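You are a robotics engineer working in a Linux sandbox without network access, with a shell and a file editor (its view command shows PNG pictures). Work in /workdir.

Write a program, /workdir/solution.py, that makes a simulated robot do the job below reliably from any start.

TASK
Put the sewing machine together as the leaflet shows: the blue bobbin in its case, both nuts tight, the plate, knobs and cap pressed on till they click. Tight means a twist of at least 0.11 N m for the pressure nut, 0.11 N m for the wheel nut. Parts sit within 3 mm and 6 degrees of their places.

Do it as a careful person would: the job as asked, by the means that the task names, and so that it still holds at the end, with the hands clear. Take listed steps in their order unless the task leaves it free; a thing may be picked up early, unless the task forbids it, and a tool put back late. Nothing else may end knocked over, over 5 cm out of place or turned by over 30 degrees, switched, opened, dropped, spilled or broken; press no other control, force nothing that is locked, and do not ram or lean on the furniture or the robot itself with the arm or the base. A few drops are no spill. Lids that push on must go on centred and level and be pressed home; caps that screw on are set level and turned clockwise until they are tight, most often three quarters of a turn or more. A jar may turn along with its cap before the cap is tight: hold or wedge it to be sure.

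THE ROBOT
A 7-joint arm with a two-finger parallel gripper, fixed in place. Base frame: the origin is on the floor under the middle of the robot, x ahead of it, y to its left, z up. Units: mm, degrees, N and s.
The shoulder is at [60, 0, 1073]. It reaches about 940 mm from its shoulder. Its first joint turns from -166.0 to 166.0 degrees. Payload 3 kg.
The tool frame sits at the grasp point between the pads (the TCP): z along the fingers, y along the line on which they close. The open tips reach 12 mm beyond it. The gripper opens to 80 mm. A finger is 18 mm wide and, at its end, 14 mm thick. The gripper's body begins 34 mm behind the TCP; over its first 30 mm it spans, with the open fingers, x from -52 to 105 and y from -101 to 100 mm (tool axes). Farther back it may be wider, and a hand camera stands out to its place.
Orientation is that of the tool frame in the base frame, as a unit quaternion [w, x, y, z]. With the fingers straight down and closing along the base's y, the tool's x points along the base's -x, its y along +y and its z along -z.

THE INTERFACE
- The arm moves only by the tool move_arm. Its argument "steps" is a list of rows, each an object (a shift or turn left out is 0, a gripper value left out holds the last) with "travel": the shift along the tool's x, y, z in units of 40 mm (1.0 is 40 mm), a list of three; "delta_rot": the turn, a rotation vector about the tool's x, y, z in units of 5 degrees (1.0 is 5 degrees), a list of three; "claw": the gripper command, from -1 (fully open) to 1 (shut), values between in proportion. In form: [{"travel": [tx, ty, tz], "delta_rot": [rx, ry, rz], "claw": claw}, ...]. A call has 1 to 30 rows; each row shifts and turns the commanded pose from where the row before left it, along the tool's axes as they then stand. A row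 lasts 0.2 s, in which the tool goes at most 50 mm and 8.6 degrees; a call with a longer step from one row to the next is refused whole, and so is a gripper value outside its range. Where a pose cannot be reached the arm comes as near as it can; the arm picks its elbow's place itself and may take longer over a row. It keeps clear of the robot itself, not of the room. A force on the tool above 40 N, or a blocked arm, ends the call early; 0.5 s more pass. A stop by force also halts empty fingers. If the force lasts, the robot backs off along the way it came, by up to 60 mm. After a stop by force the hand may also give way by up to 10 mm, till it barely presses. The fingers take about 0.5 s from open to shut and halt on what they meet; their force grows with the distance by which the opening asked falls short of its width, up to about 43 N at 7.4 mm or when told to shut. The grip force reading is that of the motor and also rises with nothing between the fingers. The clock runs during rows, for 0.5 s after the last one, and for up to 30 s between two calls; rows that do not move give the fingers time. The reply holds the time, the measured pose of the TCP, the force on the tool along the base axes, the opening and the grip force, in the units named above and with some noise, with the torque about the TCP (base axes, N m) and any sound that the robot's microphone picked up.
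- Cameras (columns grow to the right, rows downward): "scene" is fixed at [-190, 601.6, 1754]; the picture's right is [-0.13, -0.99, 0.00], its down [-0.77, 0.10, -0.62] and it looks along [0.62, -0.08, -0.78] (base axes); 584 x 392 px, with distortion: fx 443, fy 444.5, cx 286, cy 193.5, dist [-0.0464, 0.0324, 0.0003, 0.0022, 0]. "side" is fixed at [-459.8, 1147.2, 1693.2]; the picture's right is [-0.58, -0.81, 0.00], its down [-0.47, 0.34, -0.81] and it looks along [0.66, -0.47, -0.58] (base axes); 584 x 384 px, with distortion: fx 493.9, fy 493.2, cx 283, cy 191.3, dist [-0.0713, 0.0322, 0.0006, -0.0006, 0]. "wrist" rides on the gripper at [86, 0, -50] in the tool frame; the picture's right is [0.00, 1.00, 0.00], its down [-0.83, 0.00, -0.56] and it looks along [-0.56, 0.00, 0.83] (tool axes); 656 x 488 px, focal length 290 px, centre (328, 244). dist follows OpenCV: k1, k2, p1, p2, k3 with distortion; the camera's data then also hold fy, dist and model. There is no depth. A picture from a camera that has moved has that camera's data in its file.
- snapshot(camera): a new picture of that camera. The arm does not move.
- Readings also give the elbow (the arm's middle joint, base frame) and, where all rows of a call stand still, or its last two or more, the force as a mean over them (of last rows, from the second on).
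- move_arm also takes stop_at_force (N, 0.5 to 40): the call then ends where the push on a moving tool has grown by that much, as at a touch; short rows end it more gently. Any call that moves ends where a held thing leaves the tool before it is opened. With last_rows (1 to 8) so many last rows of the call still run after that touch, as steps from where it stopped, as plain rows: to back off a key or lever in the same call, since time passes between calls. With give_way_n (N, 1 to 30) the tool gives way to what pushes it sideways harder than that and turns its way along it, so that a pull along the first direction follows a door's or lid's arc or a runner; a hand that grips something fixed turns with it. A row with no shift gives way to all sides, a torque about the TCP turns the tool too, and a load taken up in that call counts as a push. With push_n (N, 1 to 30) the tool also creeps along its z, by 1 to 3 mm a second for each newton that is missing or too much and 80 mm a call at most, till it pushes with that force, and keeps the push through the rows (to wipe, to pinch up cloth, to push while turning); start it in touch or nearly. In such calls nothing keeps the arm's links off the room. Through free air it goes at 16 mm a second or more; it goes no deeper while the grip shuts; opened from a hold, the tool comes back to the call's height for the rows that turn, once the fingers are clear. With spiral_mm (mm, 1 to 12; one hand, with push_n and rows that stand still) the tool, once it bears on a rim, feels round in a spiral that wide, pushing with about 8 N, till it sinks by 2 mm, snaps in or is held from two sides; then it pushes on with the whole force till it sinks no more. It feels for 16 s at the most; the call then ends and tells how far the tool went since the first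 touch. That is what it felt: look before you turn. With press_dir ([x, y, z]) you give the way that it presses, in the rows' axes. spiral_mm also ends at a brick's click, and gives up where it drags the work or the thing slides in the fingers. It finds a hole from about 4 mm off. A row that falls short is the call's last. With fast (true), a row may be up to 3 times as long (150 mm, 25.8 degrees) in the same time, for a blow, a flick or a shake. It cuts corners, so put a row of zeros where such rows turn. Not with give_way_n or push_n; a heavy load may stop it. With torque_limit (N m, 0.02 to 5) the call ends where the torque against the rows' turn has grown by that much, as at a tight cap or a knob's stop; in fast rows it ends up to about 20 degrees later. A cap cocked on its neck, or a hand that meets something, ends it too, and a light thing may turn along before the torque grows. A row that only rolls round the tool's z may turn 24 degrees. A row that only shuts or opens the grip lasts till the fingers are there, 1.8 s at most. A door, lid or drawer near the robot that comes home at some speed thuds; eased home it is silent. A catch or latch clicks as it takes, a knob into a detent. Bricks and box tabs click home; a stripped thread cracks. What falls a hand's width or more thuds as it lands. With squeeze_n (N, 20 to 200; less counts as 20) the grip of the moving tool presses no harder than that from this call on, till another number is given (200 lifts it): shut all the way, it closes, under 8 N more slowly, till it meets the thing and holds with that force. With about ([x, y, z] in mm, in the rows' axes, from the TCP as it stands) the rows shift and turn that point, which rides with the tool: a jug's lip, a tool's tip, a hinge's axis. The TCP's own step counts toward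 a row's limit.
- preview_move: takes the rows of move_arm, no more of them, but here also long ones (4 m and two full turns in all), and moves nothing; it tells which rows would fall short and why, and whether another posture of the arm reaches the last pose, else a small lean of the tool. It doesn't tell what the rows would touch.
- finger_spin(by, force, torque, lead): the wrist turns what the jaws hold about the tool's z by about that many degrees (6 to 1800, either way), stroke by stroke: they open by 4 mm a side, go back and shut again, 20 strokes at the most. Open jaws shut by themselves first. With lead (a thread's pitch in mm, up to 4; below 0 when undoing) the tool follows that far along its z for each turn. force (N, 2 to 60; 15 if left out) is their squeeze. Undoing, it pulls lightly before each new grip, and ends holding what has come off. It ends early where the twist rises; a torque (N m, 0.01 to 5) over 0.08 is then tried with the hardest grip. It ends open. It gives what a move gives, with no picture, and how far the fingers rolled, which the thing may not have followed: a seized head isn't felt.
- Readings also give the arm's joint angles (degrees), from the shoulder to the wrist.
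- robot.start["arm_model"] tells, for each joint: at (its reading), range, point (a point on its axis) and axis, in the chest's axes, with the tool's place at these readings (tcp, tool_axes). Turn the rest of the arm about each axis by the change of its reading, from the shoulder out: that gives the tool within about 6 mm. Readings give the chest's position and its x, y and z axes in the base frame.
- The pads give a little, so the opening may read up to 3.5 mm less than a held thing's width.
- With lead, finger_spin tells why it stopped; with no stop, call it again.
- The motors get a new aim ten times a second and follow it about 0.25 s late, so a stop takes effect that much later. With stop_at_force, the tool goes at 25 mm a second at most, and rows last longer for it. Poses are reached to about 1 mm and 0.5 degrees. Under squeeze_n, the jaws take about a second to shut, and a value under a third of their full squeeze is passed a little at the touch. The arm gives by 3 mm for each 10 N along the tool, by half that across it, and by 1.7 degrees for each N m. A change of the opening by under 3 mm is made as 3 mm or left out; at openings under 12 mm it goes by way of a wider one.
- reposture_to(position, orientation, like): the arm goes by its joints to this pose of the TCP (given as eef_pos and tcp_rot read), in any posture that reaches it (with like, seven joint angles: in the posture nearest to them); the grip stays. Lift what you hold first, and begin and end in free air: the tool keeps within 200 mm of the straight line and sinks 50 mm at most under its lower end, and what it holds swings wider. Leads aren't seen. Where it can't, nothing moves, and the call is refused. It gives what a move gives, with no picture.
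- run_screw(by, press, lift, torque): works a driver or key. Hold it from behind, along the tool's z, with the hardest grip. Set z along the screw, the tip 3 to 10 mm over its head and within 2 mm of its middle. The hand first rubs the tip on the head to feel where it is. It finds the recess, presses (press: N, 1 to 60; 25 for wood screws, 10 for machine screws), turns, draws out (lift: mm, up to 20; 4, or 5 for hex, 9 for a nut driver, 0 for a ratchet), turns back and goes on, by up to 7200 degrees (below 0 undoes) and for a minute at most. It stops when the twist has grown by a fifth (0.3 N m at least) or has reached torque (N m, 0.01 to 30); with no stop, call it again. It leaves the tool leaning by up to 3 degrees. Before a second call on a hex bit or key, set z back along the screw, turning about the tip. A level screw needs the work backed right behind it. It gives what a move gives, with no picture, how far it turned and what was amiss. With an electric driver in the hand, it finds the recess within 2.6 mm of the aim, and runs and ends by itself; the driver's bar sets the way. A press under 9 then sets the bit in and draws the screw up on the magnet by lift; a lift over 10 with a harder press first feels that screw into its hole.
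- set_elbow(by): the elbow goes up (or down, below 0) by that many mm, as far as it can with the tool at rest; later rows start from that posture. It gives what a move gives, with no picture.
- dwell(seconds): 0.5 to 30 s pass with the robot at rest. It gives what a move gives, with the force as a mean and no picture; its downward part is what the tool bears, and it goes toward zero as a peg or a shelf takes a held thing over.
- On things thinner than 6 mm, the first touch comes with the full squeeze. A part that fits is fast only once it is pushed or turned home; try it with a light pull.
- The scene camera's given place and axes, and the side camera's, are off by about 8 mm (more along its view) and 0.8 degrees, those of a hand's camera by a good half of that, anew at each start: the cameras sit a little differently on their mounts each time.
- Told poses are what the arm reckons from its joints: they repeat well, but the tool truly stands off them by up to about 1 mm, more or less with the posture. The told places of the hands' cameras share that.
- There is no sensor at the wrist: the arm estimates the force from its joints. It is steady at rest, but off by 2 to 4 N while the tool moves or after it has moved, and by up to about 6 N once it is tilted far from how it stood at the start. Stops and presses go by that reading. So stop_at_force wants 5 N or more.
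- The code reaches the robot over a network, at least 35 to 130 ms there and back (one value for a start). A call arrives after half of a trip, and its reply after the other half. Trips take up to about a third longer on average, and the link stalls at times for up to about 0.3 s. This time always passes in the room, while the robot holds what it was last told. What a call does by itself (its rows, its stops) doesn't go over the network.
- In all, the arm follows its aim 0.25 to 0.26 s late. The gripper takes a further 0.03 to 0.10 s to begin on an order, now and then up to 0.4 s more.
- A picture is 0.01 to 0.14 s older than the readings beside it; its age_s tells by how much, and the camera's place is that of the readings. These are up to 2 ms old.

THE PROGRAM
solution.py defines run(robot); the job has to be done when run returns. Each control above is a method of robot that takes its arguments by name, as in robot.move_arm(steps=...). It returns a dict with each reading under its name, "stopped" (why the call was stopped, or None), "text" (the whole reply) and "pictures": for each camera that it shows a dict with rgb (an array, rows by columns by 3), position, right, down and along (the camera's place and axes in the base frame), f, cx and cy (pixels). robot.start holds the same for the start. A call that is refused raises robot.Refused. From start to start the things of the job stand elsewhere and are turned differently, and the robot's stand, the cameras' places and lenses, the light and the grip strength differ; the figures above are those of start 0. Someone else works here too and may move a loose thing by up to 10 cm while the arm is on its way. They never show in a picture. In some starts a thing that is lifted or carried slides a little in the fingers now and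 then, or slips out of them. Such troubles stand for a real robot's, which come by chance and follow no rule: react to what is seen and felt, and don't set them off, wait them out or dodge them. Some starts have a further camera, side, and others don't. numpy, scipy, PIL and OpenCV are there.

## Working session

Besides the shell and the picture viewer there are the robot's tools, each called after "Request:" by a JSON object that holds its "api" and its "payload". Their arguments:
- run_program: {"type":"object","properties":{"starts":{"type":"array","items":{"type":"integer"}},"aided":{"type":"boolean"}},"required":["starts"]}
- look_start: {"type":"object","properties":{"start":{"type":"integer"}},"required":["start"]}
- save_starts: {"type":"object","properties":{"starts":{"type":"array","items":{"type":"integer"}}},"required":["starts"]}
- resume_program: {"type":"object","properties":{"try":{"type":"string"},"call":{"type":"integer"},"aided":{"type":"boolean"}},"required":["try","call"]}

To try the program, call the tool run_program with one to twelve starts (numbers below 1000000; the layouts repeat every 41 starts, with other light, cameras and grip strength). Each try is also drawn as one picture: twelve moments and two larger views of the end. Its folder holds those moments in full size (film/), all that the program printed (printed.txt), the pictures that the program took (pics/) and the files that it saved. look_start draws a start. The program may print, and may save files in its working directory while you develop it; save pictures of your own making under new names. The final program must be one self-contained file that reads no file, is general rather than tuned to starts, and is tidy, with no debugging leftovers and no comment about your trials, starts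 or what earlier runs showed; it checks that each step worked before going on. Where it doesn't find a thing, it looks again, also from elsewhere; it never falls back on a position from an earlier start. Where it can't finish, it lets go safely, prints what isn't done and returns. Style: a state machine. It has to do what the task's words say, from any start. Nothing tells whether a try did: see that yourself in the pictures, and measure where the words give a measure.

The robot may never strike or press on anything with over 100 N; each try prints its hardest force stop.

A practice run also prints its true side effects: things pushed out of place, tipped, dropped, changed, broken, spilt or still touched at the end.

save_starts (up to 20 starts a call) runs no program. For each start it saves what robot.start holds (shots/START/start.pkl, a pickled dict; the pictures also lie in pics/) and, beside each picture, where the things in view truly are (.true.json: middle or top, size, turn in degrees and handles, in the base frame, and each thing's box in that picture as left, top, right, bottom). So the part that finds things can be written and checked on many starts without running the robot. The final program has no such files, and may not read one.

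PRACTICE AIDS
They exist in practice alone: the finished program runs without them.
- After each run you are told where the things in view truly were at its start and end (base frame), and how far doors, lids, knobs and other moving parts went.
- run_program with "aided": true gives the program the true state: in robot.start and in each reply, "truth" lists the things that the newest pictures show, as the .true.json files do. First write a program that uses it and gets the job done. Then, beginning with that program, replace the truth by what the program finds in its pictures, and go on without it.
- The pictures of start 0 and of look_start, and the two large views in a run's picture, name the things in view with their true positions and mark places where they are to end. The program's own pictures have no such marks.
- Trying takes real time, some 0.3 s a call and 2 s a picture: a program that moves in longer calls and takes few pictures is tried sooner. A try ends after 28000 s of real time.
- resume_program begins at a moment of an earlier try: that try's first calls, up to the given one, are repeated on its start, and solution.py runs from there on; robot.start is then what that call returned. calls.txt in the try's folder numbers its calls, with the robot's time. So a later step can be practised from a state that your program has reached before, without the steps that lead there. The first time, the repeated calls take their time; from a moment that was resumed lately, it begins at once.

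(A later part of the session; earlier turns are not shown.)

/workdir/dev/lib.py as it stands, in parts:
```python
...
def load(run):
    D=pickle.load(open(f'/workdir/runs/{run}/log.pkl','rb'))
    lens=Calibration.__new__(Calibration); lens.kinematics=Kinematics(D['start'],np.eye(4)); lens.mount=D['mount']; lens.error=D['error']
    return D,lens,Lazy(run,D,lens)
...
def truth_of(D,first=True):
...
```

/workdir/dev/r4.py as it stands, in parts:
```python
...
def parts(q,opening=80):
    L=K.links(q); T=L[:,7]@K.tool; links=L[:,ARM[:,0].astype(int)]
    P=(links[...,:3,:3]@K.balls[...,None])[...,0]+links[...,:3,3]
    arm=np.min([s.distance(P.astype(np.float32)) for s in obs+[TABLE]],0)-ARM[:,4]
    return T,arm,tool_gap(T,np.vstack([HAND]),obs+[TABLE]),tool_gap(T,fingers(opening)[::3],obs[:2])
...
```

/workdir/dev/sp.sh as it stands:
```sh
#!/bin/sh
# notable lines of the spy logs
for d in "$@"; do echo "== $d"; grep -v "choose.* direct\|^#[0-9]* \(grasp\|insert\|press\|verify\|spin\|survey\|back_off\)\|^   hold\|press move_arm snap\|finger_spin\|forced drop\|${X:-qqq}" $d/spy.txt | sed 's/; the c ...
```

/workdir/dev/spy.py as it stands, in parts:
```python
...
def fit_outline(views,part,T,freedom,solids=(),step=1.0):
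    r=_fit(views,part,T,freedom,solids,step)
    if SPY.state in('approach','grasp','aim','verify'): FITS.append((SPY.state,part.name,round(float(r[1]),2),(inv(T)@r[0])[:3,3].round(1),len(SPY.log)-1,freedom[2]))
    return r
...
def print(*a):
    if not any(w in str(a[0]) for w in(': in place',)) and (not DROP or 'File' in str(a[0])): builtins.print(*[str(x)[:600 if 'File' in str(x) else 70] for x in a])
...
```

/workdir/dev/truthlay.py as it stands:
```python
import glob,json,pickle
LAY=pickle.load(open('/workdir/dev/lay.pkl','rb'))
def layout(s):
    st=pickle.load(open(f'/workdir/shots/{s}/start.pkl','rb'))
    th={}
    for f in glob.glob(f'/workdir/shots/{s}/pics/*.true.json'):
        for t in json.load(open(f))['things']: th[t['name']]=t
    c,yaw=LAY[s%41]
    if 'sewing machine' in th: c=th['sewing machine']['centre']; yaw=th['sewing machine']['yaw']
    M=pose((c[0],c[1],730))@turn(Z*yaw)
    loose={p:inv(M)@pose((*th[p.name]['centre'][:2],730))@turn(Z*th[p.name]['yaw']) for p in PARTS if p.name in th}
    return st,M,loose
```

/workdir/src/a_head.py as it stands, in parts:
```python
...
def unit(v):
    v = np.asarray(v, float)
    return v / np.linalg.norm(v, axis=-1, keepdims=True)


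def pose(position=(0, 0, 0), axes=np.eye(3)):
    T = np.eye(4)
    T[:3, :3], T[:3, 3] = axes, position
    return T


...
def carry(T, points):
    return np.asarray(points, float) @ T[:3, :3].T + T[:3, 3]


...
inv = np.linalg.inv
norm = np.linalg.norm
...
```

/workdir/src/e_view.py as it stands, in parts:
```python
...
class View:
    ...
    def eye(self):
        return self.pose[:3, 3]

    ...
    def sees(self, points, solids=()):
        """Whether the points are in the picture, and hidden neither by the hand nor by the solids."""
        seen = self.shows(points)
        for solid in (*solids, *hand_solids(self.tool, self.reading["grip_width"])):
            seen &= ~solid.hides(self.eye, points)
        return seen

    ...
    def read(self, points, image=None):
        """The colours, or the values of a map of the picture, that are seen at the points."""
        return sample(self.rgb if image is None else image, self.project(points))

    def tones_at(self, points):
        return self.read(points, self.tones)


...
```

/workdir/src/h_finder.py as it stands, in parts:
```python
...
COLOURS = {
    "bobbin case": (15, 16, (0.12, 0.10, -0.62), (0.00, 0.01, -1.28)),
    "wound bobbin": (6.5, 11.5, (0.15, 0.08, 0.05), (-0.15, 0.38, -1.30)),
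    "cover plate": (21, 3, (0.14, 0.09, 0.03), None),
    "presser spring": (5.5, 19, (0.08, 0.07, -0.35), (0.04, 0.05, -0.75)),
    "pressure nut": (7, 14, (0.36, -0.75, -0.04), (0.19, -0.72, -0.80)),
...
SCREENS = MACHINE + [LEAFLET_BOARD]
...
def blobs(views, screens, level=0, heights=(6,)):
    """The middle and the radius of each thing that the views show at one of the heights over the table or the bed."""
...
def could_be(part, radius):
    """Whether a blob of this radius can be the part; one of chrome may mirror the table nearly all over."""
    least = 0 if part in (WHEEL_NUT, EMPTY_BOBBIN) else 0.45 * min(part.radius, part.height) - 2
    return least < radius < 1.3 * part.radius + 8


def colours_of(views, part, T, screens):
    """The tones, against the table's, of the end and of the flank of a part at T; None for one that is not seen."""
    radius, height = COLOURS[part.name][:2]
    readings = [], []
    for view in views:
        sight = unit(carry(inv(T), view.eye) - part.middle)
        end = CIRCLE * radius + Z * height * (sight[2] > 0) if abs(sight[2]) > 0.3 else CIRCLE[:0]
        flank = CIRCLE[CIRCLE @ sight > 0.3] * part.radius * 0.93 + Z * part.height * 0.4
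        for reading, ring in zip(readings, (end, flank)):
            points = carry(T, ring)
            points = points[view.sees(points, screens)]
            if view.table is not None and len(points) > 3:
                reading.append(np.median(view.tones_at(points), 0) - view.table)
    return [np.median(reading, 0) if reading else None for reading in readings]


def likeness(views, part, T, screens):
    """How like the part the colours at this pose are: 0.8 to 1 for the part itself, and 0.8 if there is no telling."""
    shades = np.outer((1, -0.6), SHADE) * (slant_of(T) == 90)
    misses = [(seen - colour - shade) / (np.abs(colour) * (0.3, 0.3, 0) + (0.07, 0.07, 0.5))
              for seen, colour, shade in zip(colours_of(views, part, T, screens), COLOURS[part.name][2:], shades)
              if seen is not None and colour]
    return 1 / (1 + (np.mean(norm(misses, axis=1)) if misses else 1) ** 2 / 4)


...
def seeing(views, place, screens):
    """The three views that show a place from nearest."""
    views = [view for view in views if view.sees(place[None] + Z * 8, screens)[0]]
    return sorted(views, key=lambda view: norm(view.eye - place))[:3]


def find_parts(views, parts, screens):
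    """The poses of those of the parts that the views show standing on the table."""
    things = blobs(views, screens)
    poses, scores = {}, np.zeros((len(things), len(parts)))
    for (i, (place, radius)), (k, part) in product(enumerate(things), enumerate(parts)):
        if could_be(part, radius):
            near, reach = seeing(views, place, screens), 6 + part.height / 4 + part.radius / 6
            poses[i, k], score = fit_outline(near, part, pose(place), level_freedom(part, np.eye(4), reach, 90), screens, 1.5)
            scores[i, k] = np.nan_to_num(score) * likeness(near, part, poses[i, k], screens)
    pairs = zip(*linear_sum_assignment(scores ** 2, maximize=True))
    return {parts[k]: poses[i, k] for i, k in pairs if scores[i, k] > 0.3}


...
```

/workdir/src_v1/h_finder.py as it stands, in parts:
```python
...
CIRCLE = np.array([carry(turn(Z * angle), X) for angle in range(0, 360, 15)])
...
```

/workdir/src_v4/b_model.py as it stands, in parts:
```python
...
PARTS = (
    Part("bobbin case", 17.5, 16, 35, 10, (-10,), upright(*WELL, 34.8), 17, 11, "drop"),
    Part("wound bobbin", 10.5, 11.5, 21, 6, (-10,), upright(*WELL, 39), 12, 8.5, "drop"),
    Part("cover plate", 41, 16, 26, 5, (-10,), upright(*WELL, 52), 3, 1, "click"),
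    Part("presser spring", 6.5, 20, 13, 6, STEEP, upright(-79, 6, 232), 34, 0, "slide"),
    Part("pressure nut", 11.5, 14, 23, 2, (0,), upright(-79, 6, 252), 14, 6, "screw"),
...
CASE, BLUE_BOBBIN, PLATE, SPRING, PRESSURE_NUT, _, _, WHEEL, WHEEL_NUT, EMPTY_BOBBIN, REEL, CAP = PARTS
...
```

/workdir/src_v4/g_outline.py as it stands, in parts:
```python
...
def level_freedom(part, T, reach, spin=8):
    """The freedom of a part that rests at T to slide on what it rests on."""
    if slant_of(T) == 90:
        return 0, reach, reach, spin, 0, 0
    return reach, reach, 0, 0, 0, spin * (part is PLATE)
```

View /tmp/o.png

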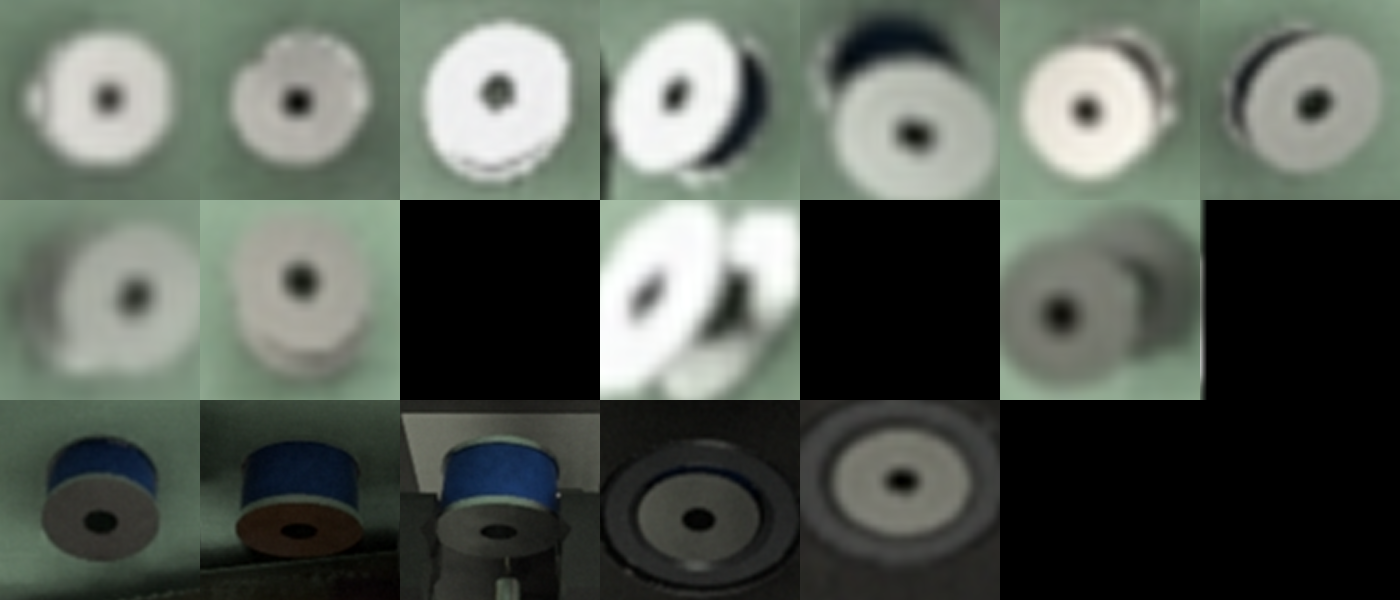

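```bash
cd /workdir; python3 - <<'E'
p='src/h_finder.py'; s=open(p).read()
a=s.index('def colours_of'); b=s.index('def likeness')
s=s[:a]+'''def colours_of(views, part, T, screens):
    """The tones, against the table's, of the end and of the flank of a part at T; None for one that is not seen."""
    radius, height = COLOURS[part.name][:2]
    readings = [], []
    for view in views:
        sight = unit(carry(inv(T), view.eye) - part.middle)
        end = CIRCLE * radius + Z * height * (sight[2] > 0)
        flank = CIRCLE[CIRCLE @ sight > 0.3] * part.radius * 0.93 + Z * part.height * 0.4
        for reading, ring, facing in zip(readings, (end, flank), (abs(sight[2]) > 0.3, abs(sight[2]) < 0.87)):
            points = carry(T, ring)
            points = points[view.sees(points, screens)]
            if facing and view.table is not None and len(points) > 3:
                reading.append(np.median(view.tones_at(points), 0) - view.table)
    return [np.median(reading, 0) if reading else None for reading in readings]


'''+s[b:]
s=s.replace("scores[i, k] = np.nan_to_num(score) * likeness(near, part, poses[i, k], screens)","scores[i, k] = np.nan_to_num(score) * likeness(views, part, poses[i, k], screens)")
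open(p,'w').write(s)
E
cat > dev/b3.py <<'E'
exec(open('/workdir/dev/lib.py').read())
for run in sys.argv[1:]:
    try: D,lens,V=load(run)
    except Exception: continue
    views=[V[k] for k,l in enumerate(D['log']) if l['name']=='survey']
    tr=truth_of(D); parts=PARTS; screens=SCREENS; things=blobs(views,screens)
    poses, scores = {}, np.zeros((len(things), len(parts)))
    for (i, (place, radius)), (k, part) in product(enumerate(things), enumerate(parts)):
        if could_be(part, radius):
            near, reach = seeing(views, place, screens), 6 + part.height / 4 + part.radius / 6
            poses[i, k], score = fit_outline(near, part, pose(place), level_freedom(part, np.eye(4), reach, 90), screens, 1.5)
            scores[i, k] = np.nan_to_num(score) * likeness(views, part, poses[i, k], screens)
    S=scores**2; I,K=linear_sum_assignment(S,maximize=True); tot=S[I,K].sum(); o=[]
    for i,k in zip(I,K):
        S2=S.copy(); S2[i,k]=-9; a,b=linear_sum_assignment(S2,maximize=True)
        o.append((round(tot-S2[a,b].sum(),2),parts[k].name,round(scores[i,k],2)))
    w=min(o,key=lambda x:x[2])
    print(run[4:],[f'{m} {n}' for m,n,s in sorted(o)][:3:2],'low',w[1],w[2],'WRONG'*any(norm(things[i][0]-tr[parts[k]][:3,3])>12 for i,k in zip(I,K) if parts[k] in tr))
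E
R=$(cd runs; ls -d 030_* 032_* 033_* 034_* 035_*); (python3 dev/b3.py $(echo $R | tr ' ' '\n' | sed -n '1~2p') > /tmp/a & python3 dev/b3.py $(echo $R | tr ' ' '\n' | sed -n '2~2p') > /tmp/b; wait); cat /tmp/a /tmp/b
```

```text
start16 ['0.3 reel cap', '0.47 presser spring'] low wheel nut 0.5 
start19 ['0.43 cover plate', '0.45 reel cap'] low wheel nut 0.46 
start21 ['0.25 reel cap', '0.43 empty bobbin'] low wheel nut 0.45 
start22 ['0.38 empty bobbin', '0.38 reel cap'] low presser spring 0.43 
start31 ['0.32 reel cap', '0.38 cover plate'] low wheel nut 0.43 
start33 ['0.18 empty bobbin', '0.21 reel cap'] low cover plate 0.38 
start35 ['0.49 reel cap', '0.58 cover plate'] low cover plate 0.53 
start26 ['0.4 reel cap', '0.49 cover plate'] low cover plate 0.5 
start32 ['0.05 empty bobbin', '0.28 reel cap'] low wound bobbin 0.42 
start37 ['0.34 cover plate', '0.34 wheel nut'] low wheel nut 0.4 
start45 ['0.42 reel cap', '0.48 cover plate'] low wheel nut 0.49 
start50 ['0.34 empty bobbin', '0.41 cover plate'] low cover plate 0.41 
start58 ['0.42 reel cap', '0.59 bobbin case'] low cover plate 0.6 
start47 ['0.18 empty bobbin', '0.2 wheel nut'] low wheel nut 0.45 
start51 ['0.47 reel cap', '0.5 empty bobbin'] low cover plate 0.49 
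start84 ['0.23 reel cap', '0.3 wound bobbin'] low cover plate 0.43 
start18 ['0.29 reel cap', '0.32 empty bobbin'] low wheel nut 0.46 
start20 ['0.12 wheel nut', '0.23 reel cap'] low wheel nut 0.44 
start8 ['0.32 presser spring', '0.34 reel cap'] low wheel nut 0.39 
start30 ['0.08 empty bobbin', '0.29 reel cap'] low cover plate 0.45 
start32 ['0.1 empty bobbin', '0.32 reel cap'] low wound bobbin 0.44 
start34 ['0.25 empty bobbin', '0.52 reel cap'] low wheel nut 0.57 
start28 ['0.48 reel cap', '0.49 cover plate'] low cover plate 0.45 
start36 ['0.19 cover plate', '0.2 reel cap'] low cover plate 0.44 
start38 ['0.32 reel cap', '0.41 cover plate'] low wheel nut 0.46 
start46 ['0.41 reel cap', '0.49 empty bobbin'] low wheel nut 0.48 
start53 ['0.41 cover plate', '0.42 reel cap'] low cover plate 0.48 
start64 ['0.36 reel cap', '0.43 cover plate'] low wheel nut 0.42 
start48 ['0.3 presser spring', '0.32 wound bobbin'] low wheel nut 0.37 
start82 ['0.31 empty bobbin', '0.38 reel cap'] low wheel nut 0.5 WRONG
start85 ['0.35 presser spring', '0.36 cover plate'] low wheel nut 0.4 
```

```bash
cd /workdir; X=suspect N=12 dev/sp.sh runs/035_start82; cat > /tmp/q.py <<'E'
exec(open('/workdir/dev/lib.py').read())
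D,lens,V=load('035_start82'); views=[V[k] for k,l in enumerate(D['log']) if l['name']=='survey']; tr=truth_of(D)
f=find_parts(views,PARTS,SCREENS)
for p in PARTS:
    if p not in f or norm(f[p][:3,3]-tr[p][:3,3])>2: print(p.name,f[p][:3,3] if p in f else None,tr[p][:3,3])
print([(pl.round(),round(float(r))) for pl,r in blobs(views,SCREENS)])
E
python3 /tmp/q.py
```

```text
== runs/035_start82
 !moved wound bobbin [-153 -163 6] -> [-235 -135 6] tilt 0 in approach
 TROUBLE approach it is no longer where it was 104.2 (0.06, ([-1.6, -7.5, 0 ]), 12)
#64 search_seat wound bobbin [0.26 0.3 0.27] 0.46 2v true [0.64 0.62 0.31] 0
 EXAMINED wound bobbin 3 v r10 0.49 [-235 -135 6] 0 true [-235 -135 6] 0
#91 search wound bobbin took 44 missing []
#119 choose cover plate lean 30 ASIDE 0 cost 0.6
#137 set_down cover plate 
 !moved cover plate [-399 -6 8] -> [-400 -13 8] tilt 0 in search
 EXAMINED cover plate 3 v r28 0.42 [-400 -14 8] 0 true [-400 -13 8] 0
#161 search cover plate took 36 missing []
#828 stroke wheel nut 
wound bobbin [  17.64 -145.14    0.  ] [-152.65 -163.41    0.  ]
presser spring [-318.9  -233.72    0.  ] [-320.94 -235.53    0.  ]
empty bobbin [-152.86 -162.9     0.  ] [  17.05 -145.03    0.  ]
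[(array([432., -77.,   0.]), 47), (array([-396.,   -7.,    0.]), 28), (array([ 170., -183.,    0.]), 20), (array([-198., -211.,    0.]), 17), (array([ 296., -223.,    0.]), 16), (array([ 102., -245.,    0.]), 15), (array([304.,  -7.,   0.]), 12), (array([ 272., -153.,    0.]), 12), (array([-284.,  -41.,    0.]), 12), (array([-154., -163.,    0.]), 11), (array([  18., -145.,    0.]), 11), (array([-322., -235.,    0.]), 5)]
```

```bash
cd /workdir; cat > /tmp/q.py <<'E'
exec(open('/workdir/dev/lib.py').read())
for run in ('035_start82','033_start32','032_start30'):
  D,lens,V=load(run); views=[V[k] for k,l in enumerate(D['log']) if l['name']=='survey']; tr=truth_of(D)
  for q in (BLUE_BOBBIN,EMPTY_BOBBIN):
    T=tr[q]; print(run,q.name,colours_of(views,q,T,SCREENS),'%.2f %.2f'%(likeness(views,BLUE_BOBBIN,T,SCREENS),likeness(views,EMPTY_BOBBIN,T,SCREENS)),[round(fit_outline(seeing(views,T[:3,3],SCREENS),p,T,(3,3,0,0,0,0),SCREENS)[1],2) for p in (BLUE_BOBBIN,EMPTY_BOBBIN)])
    print('    ',[(round(np.degrees(np.arcsin(unit(v.eye-T[:3,3])[2]))),c.round(2).tolist()) for v in views for c in [colours_of([v],q,T,SCREENS)[1]] if c is not None])
E
python3 /tmp/q.py | sed 's/np.float64//g'
```

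```text
035_start82 wound bobbin [array([0.17, 0.11, 0.16], dtype=float32), array([ 0.17,  0.08, -0.35], dtype=float32)] 0.48 0.95 [(0.69), (0.7)]
     [(60, [0.17000000178813934, 0.07999999821186066, -0.3499999940395355])]
035_start82 empty bobbin [array([0.17, 0.12, 0.34], dtype=float32), None] 0.88 0.89 [(0.77), (0.78)]
     []
033_start32 wound bobbin [array([0.17, 0.11, 0.14], dtype=float32), array([ 0.12,  0.1 , -0.79], dtype=float32)] 0.59 0.91 [(0.71), (0.73)]
     [(59, [0.11999999731779099, 0.10000000149011612, -0.7900000214576721])]
033_start32 empty bobbin [array([0.17, 0.1 , 0.11], dtype=float32), array([ 0.14,  0.09, -0.28], dtype=float32)] 0.51 0.97 [(0.66), (0.68)]
     [(57, [0.17000000178813934, 0.09000000357627869, -0.1599999964237213]), (58, [0.11999999731779099, 0.09000000357627869, -0.4099999964237213])]
032_start30 wound bobbin [array([0.15, 0.1 , 0.11], dtype=float32), array([ 0.03,  0.27, -0.81], dtype=float32)] 0.77 0.71 [(0.62), (0.63)]
     [(52, [0.07000000029802322, 0.14000000059604645, -0.49000000953674316]), (59, [0.029999999329447746, 0.18000000715255737, -0.8100000023841858]), (30, [-0.10000000149011612, 0.3499999940395355, -1.0700000524520874]), (44, [0.07000000029802322, 0.27000001072883606, -0.7200000286102295]), (36, [-0.12999999523162842, 0.4300000071525574, -1.190000057220459])]
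032_start30 empty bobbin [array([0.16, 0.1 , 0.07], dtype=float32), None] 0.98 0.98 [(0.63), (0.65)]
     []
```

```bash
cd /workdir; ls; ls runs | tail -30; wc -l src/*; cat dev/mk.sh; cat dev/b3.py
```

```text
dev
pics
runs
shots
solution.py
src
src_v1
src_v2
src_v3
src_v4
start0
032_start22
032_start26
032_start28
032_start30
032_start31
032_start32
032_start33
032_start34
032_start35
032_start36
032_start37
032_start38
033_start26
033_start28
033_start32
033_start36
033_start37
033_start38
034_start45
034_start46
034_start50
034_start53
034_start58
034_start64
035_start47
035_start48
035_start51
035_start82
035_start84
035_start85
   77 src/a_head.py
  185 src/b_model.py
  177 src/c_kin.py
  185 src/d_arm.py
  132 src/e_view.py
  136 src/f_machine.py
  110 src/g_outline.py
  163 src/h_finder.py
  224 src/i_plan.py
  544 src/j_job.py
 1933 total
cd /workdir; cat src/[a-y]_*.py "$@" > solution.py; python3 -m py_compile solution.py && python3 -m pyflakes solution.py 2>/dev/null | grep -v redefinition; rm -rf __pycache__; true
exec(open('/workdir/dev/lib.py').read())
for run in sys.argv[1:]:
    try: D,lens,V=load(run)
    except Exception: continue
    views=[V[k] for k,l in enumerate(D['log']) if l['name']=='survey']
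    tr=truth_of(D); parts=PARTS; screens=SCREENS; things=blobs(views,screens)
    poses, scores = {}, np.zeros((len(things), len(parts)))
    for (i, (place, radius)), (k, part) in product(enumerate(things), enumerate(parts)):
        if could_be(part, radius):
            near, reach = seeing(views, place, screens), 6 + part.height / 4 + part.radius / 6
            poses[i, k], score = fit_outline(near, part, pose(place), level_freedom(part, np.eye(4), reach, 90), screens, 1.5)
            scores[i, k] = np.nan_to_num(score) * likeness(views, part, poses[i, k], screens)
    S=scores**2; I,K=linear_sum_assignment(S,maximize=True); tot=S[I,K].sum(); o=[]
    for i,k in zip(I,K):
        S2=S.copy(); S2[i,k]=-9; a,b=linear_sum_assignment(S2,maximize=True)
        o.append((round(tot-S2[a,b].sum(),2),parts[k].name,round(scores[i,k],2)))
    w=min(o,key=lambda x:x[2])
    print(run[4:],[f'{m} {n}' for m,n,s in sorted(o)][:3:2],'low',w[1],w[2],'WRONG'*any(norm(things[i][0]-tr[parts[k]][:3,3])>12 for i,k in zip(I,K) if parts[k] in tr))
```

```bash
cd /workdir; cat src/h_finder.py
```

```text
# ---------------------------------------------------------------- finding the loose parts

# Radius and height at which the top is read; the top's and the flank's redness, blueness and
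# lightness, as logarithms against those of the table.
COLOURS = {
    "bobbin case": (15, 16, (0.12, 0.10, -0.62), (0.00, 0.01, -1.28)),
    "wound bobbin": (6.5, 11.5, (0.15, 0.08, 0.05), (-0.15, 0.38, -1.30)),
    "cover plate": (21, 3, (0.14, 0.09, 0.03), None),
    "presser spring": (5.5, 19, (0.08, 0.07, -0.35), (0.04, 0.05, -0.75)),
    "pressure nut": (7, 14, (0.36, -0.75, -0.04), (0.19, -0.72, -0.80)),
    "stitch knob": (12, 22, (0.21, -0.02, 0.26), (0.13, -0.08, -0.43)),
    "tension knob": (9, 20, (0.90, 0.07, -0.73), (0.62, -0.03, -1.33)),
    "hand wheel": (30, 12, (0.17, 0.09, -1.38), None),
    "wheel nut": (10, 17, (0.15, 0.06, -0.12), (0.01, 0.00, -0.35)),
    "empty bobbin": (6.5, 11.5, (0.14, 0.09, 0.05), (0.11, 0.08, -0.37)),
    "thread reel": (9.5, 44, (0.19, 0.05, 0.33), (-0.28, 0.57, -0.98)),
    "reel cap": (8, 15, (0.18, 0.06, 0.28), (0.12, 0.02, -0.29)),
}
SHADE = np.array([-0.11, -0.06, -0.6])     # what a face loses of these when it is turned from the lamps to the side
SCREENS = MACHINE + [LEAFLET_BOARD]


def open_ground(points, level):
    """Whether the points lie over those parts of the table, or of the bed, on which loose things can rest."""
    free = np.all([solid.distance(points) > 5 for solid in SCREENS if solid.top > level + 1], 0)
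    return free & supports(points, level, 3) & (norm(points[..., :2] - WELL, axis=-1) > 24)


def oddness(views, points, screens, level=0):
    """How unlike the ground the points look in the view where they do least: about 1 on a thing, NaN if unseen.

    The table is plain; the patterned bed is compared with an earlier view from the same place.
    """
    least = np.full(len(points), np.nan)
    for view in views:
        if view.table is not None and (view.earlier or not level):
            asked = np.flatnonzero(view.shows(points) & ~(least < 0.5))
            seen = asked[view.sees(points[asked], screens)]
            if level:
                rays = points[seen] - view.eye
                behind = view.eye + rays * (level + 2 - view.eye[2]) / rays[:, 2:]
                seen = seen[view.earlier.sees(points[seen]) & view.sees(behind, screens)]
                odd = (view.tones_at(points[seen]) - view.earlier.tones_at(points[seen])) / (0.12, 0.12, 0.3)
            else:
                odd = (view.tones_at(points[seen]) - view.table) / (0.09, 0.09, 0.7)
            least[seen] = np.fmin(least[seen], norm(odd, axis=-1))
    return least


def blobs(views, screens, level=0, heights=(6,)):
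    """The middle and the radius of each thing that the views show at one of the heights over the table or the bed."""
    points = level_grid(-570, 570, TABLE_FRONT, -TABLE_FRONT, level, 2)
    ground = open_ground(points + Z * 6, level)
    odd = np.zeros(ground.shape, np.float32)
    for height in heights:
        odd[ground] = np.fmax(odd[ground], oddness(views, points[ground] + Z * height, screens, level))
    found = cv2.GaussianBlur(np.minimum(odd, 1.5), (0, 0), 1) > 0.75
    depth = cv2.GaussianBlur(cv2.distanceTransform(found.astype(np.uint8), cv2.DIST_L2, 5), (0, 0), 0.6) * 2
    things = []
    while depth.max() > 2.2 and len(things) < 30:
        cell = np.unravel_index(depth.argmax(), depth.shape)
        things.append((points[cell], depth[cell]))
        depth[norm(points - points[cell], axis=-1) < 1.4 * depth[cell] + 9] = 0
    return things


def could_be(part, radius):
    """Whether a blob of this radius can be the part; one of chrome may mirror the table nearly all over."""
    least = 0 if part in (WHEEL_NUT, EMPTY_BOBBIN) else 0.45 * min(part.radius, part.height) - 2
    return least < radius < 1.3 * part.radius + 8


def colours_of(views, part, T, screens):
    """The tones, against the table's, of the end and of the flank of a part at T; None for one that is not seen."""
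    radius, height = COLOURS[part.name][:2]
    readings = [], []
    for view in views:
        sight = unit(carry(inv(T), view.eye) - part.middle)
        end = CIRCLE * radius + Z * height * (sight[2] > 0)
        flank = CIRCLE[CIRCLE @ sight > 0.3] * part.radius * 0.93 + Z * part.height * 0.4
        for reading, ring, facing in zip(readings, (end, flank), (abs(sight[2]) > 0.3, abs(sight[2]) < 0.87)):
            points = carry(T, ring)
            points = points[view.sees(points, screens)]
            if facing and view.table is not None and len(points) > 3:
                reading.append(np.median(view.tones_at(points), 0) - view.table)
    return [np.median(reading, 0) if reading else None for reading in readings]


def likeness(views, part, T, screens):
    """How like the part the colours at this pose are: 0.8 to 1 for the part itself, and 0.8 if there is no telling."""
    shades = np.outer((1, -0.6), SHADE) * (slant_of(T) == 90)
    misses = [(seen - colour - shade) / (np.abs(colour) * (0.3, 0.3, 0) + (0.07, 0.07, 0.5))
              for seen, colour, shade in zip(colours_of(views, part, T, screens), COLOURS[part.name][2:], shades)
              if seen is not None and colour]
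    return 1 / (1 + (np.mean(norm(misses, axis=1)) if misses else 1) ** 2 / 4)


def which_bobbin(view, T, screens):
    """Which of the two bobbins is at T, or None if the view does not look in between its flanges."""
    flank = colours_of([view], BLUE_BOBBIN, T, screens)[1]
    if flank is None or abs(unit(view.eye - T[:3, 3]) @ T[:3, 2]) > 0.8:
        return None
    return BLUE_BOBBIN if flank[1] > 0.33 else EMPTY_BOBBIN


def seeing(views, place, screens):
    """The three views that show a place from nearest."""
    views = [view for view in views if view.sees(place[None] + Z * 8, screens)[0]]
    return sorted(views, key=lambda view: norm(view.eye - place))[:3]


def find_parts(views, parts, screens):
    """The poses of those of the parts that the views show standing on the table."""
    things = blobs(views, screens)
    poses, scores = {}, np.zeros((len(things), len(parts)))
    for (i, (place, radius)), (k, part) in product(enumerate(things), enumerate(parts)):
        if could_be(part, radius):
            near, reach = seeing(views, place, screens), 6 + part.height / 4 + part.radius / 6
            poses[i, k], score = fit_outline(near, part, pose(place), level_freedom(part, np.eye(4), reach, 90), screens, 1.5)
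            scores[i, k] = np.nan_to_num(score) * likeness(views, part, poses[i, k], screens)
    pairs = zip(*linear_sum_assignment(scores ** 2, maximize=True))
    return {parts[k]: poses[i, k] for i, k in pairs if scores[i, k] > 0.3}


def stance(views, part, place, screens, fallen):
    """How well a part fits the views near a place, and its pose; if it may have fallen, in any way that it can rest."""
    ways = [resting(part, 0)]
    if fallen and part not in REVERSIBLE:
        ways.append(resting(part, 180))
    if fallen and part is not PLATE:
        ways += [turn(Z * yaw) @ resting(part, 90) for yaw in range(0, 180 if part in REVERSIBLE else 360, 15)]
    fits = [(-np.inf, 0, None)]
    for way in ways:
        freedom = level_freedom(part, way, 8 + part.height / 4 + part.radius / 6, 90 if part is PLATE else 6)
        T, score = fit_outline(views, part, pose(place) @ way, freedom, screens, 1.5)
        length = sum(len(points) for _, points, _ in sights(views, part, T, screens))
        room = min(solid.distance(carry(T, part.middle)) for solid in MACHINE) - min(part.radius, part.height / 2)
        if length > 30 * len(views) and room > -2.5:
            fits.append(((score - 0.2) * length, score, T))
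    return max(fits, key=lambda fit: fit[0])[1:]


def identify(views, place, radius, parts, missing, screens):
    """Which of the parts a blob is most like, how much, and its pose."""
    fits = [(0, None, None)]
    for part in parts:
        if could_be(part, radius):
            score, T = stance(views, part, place, screens, part in missing)
            fits.append((score and score * likeness(views, part, T, screens), part, T))
    return max(fits, key=lambda fit: fit[0])


def suspects(views, missing, screens):
    """The places and radii of the blobs that look something like a missing part, the likeliest first."""
    found = []
    for level in (0, BED_HEIGHT):
        for place, radius in blobs(views, screens, level, (6, 14)):
            score, part, T = identify(seeing(views, place, screens), place, radius, missing, missing, screens)
            if score > 0.18:
                found.append((score, carry(T, part.middle) * (1, 1, 0) + Z * level, radius))
    return [suspect[1:] for suspect in sorted(found, key=lambda suspect: -suspect[0])]
```

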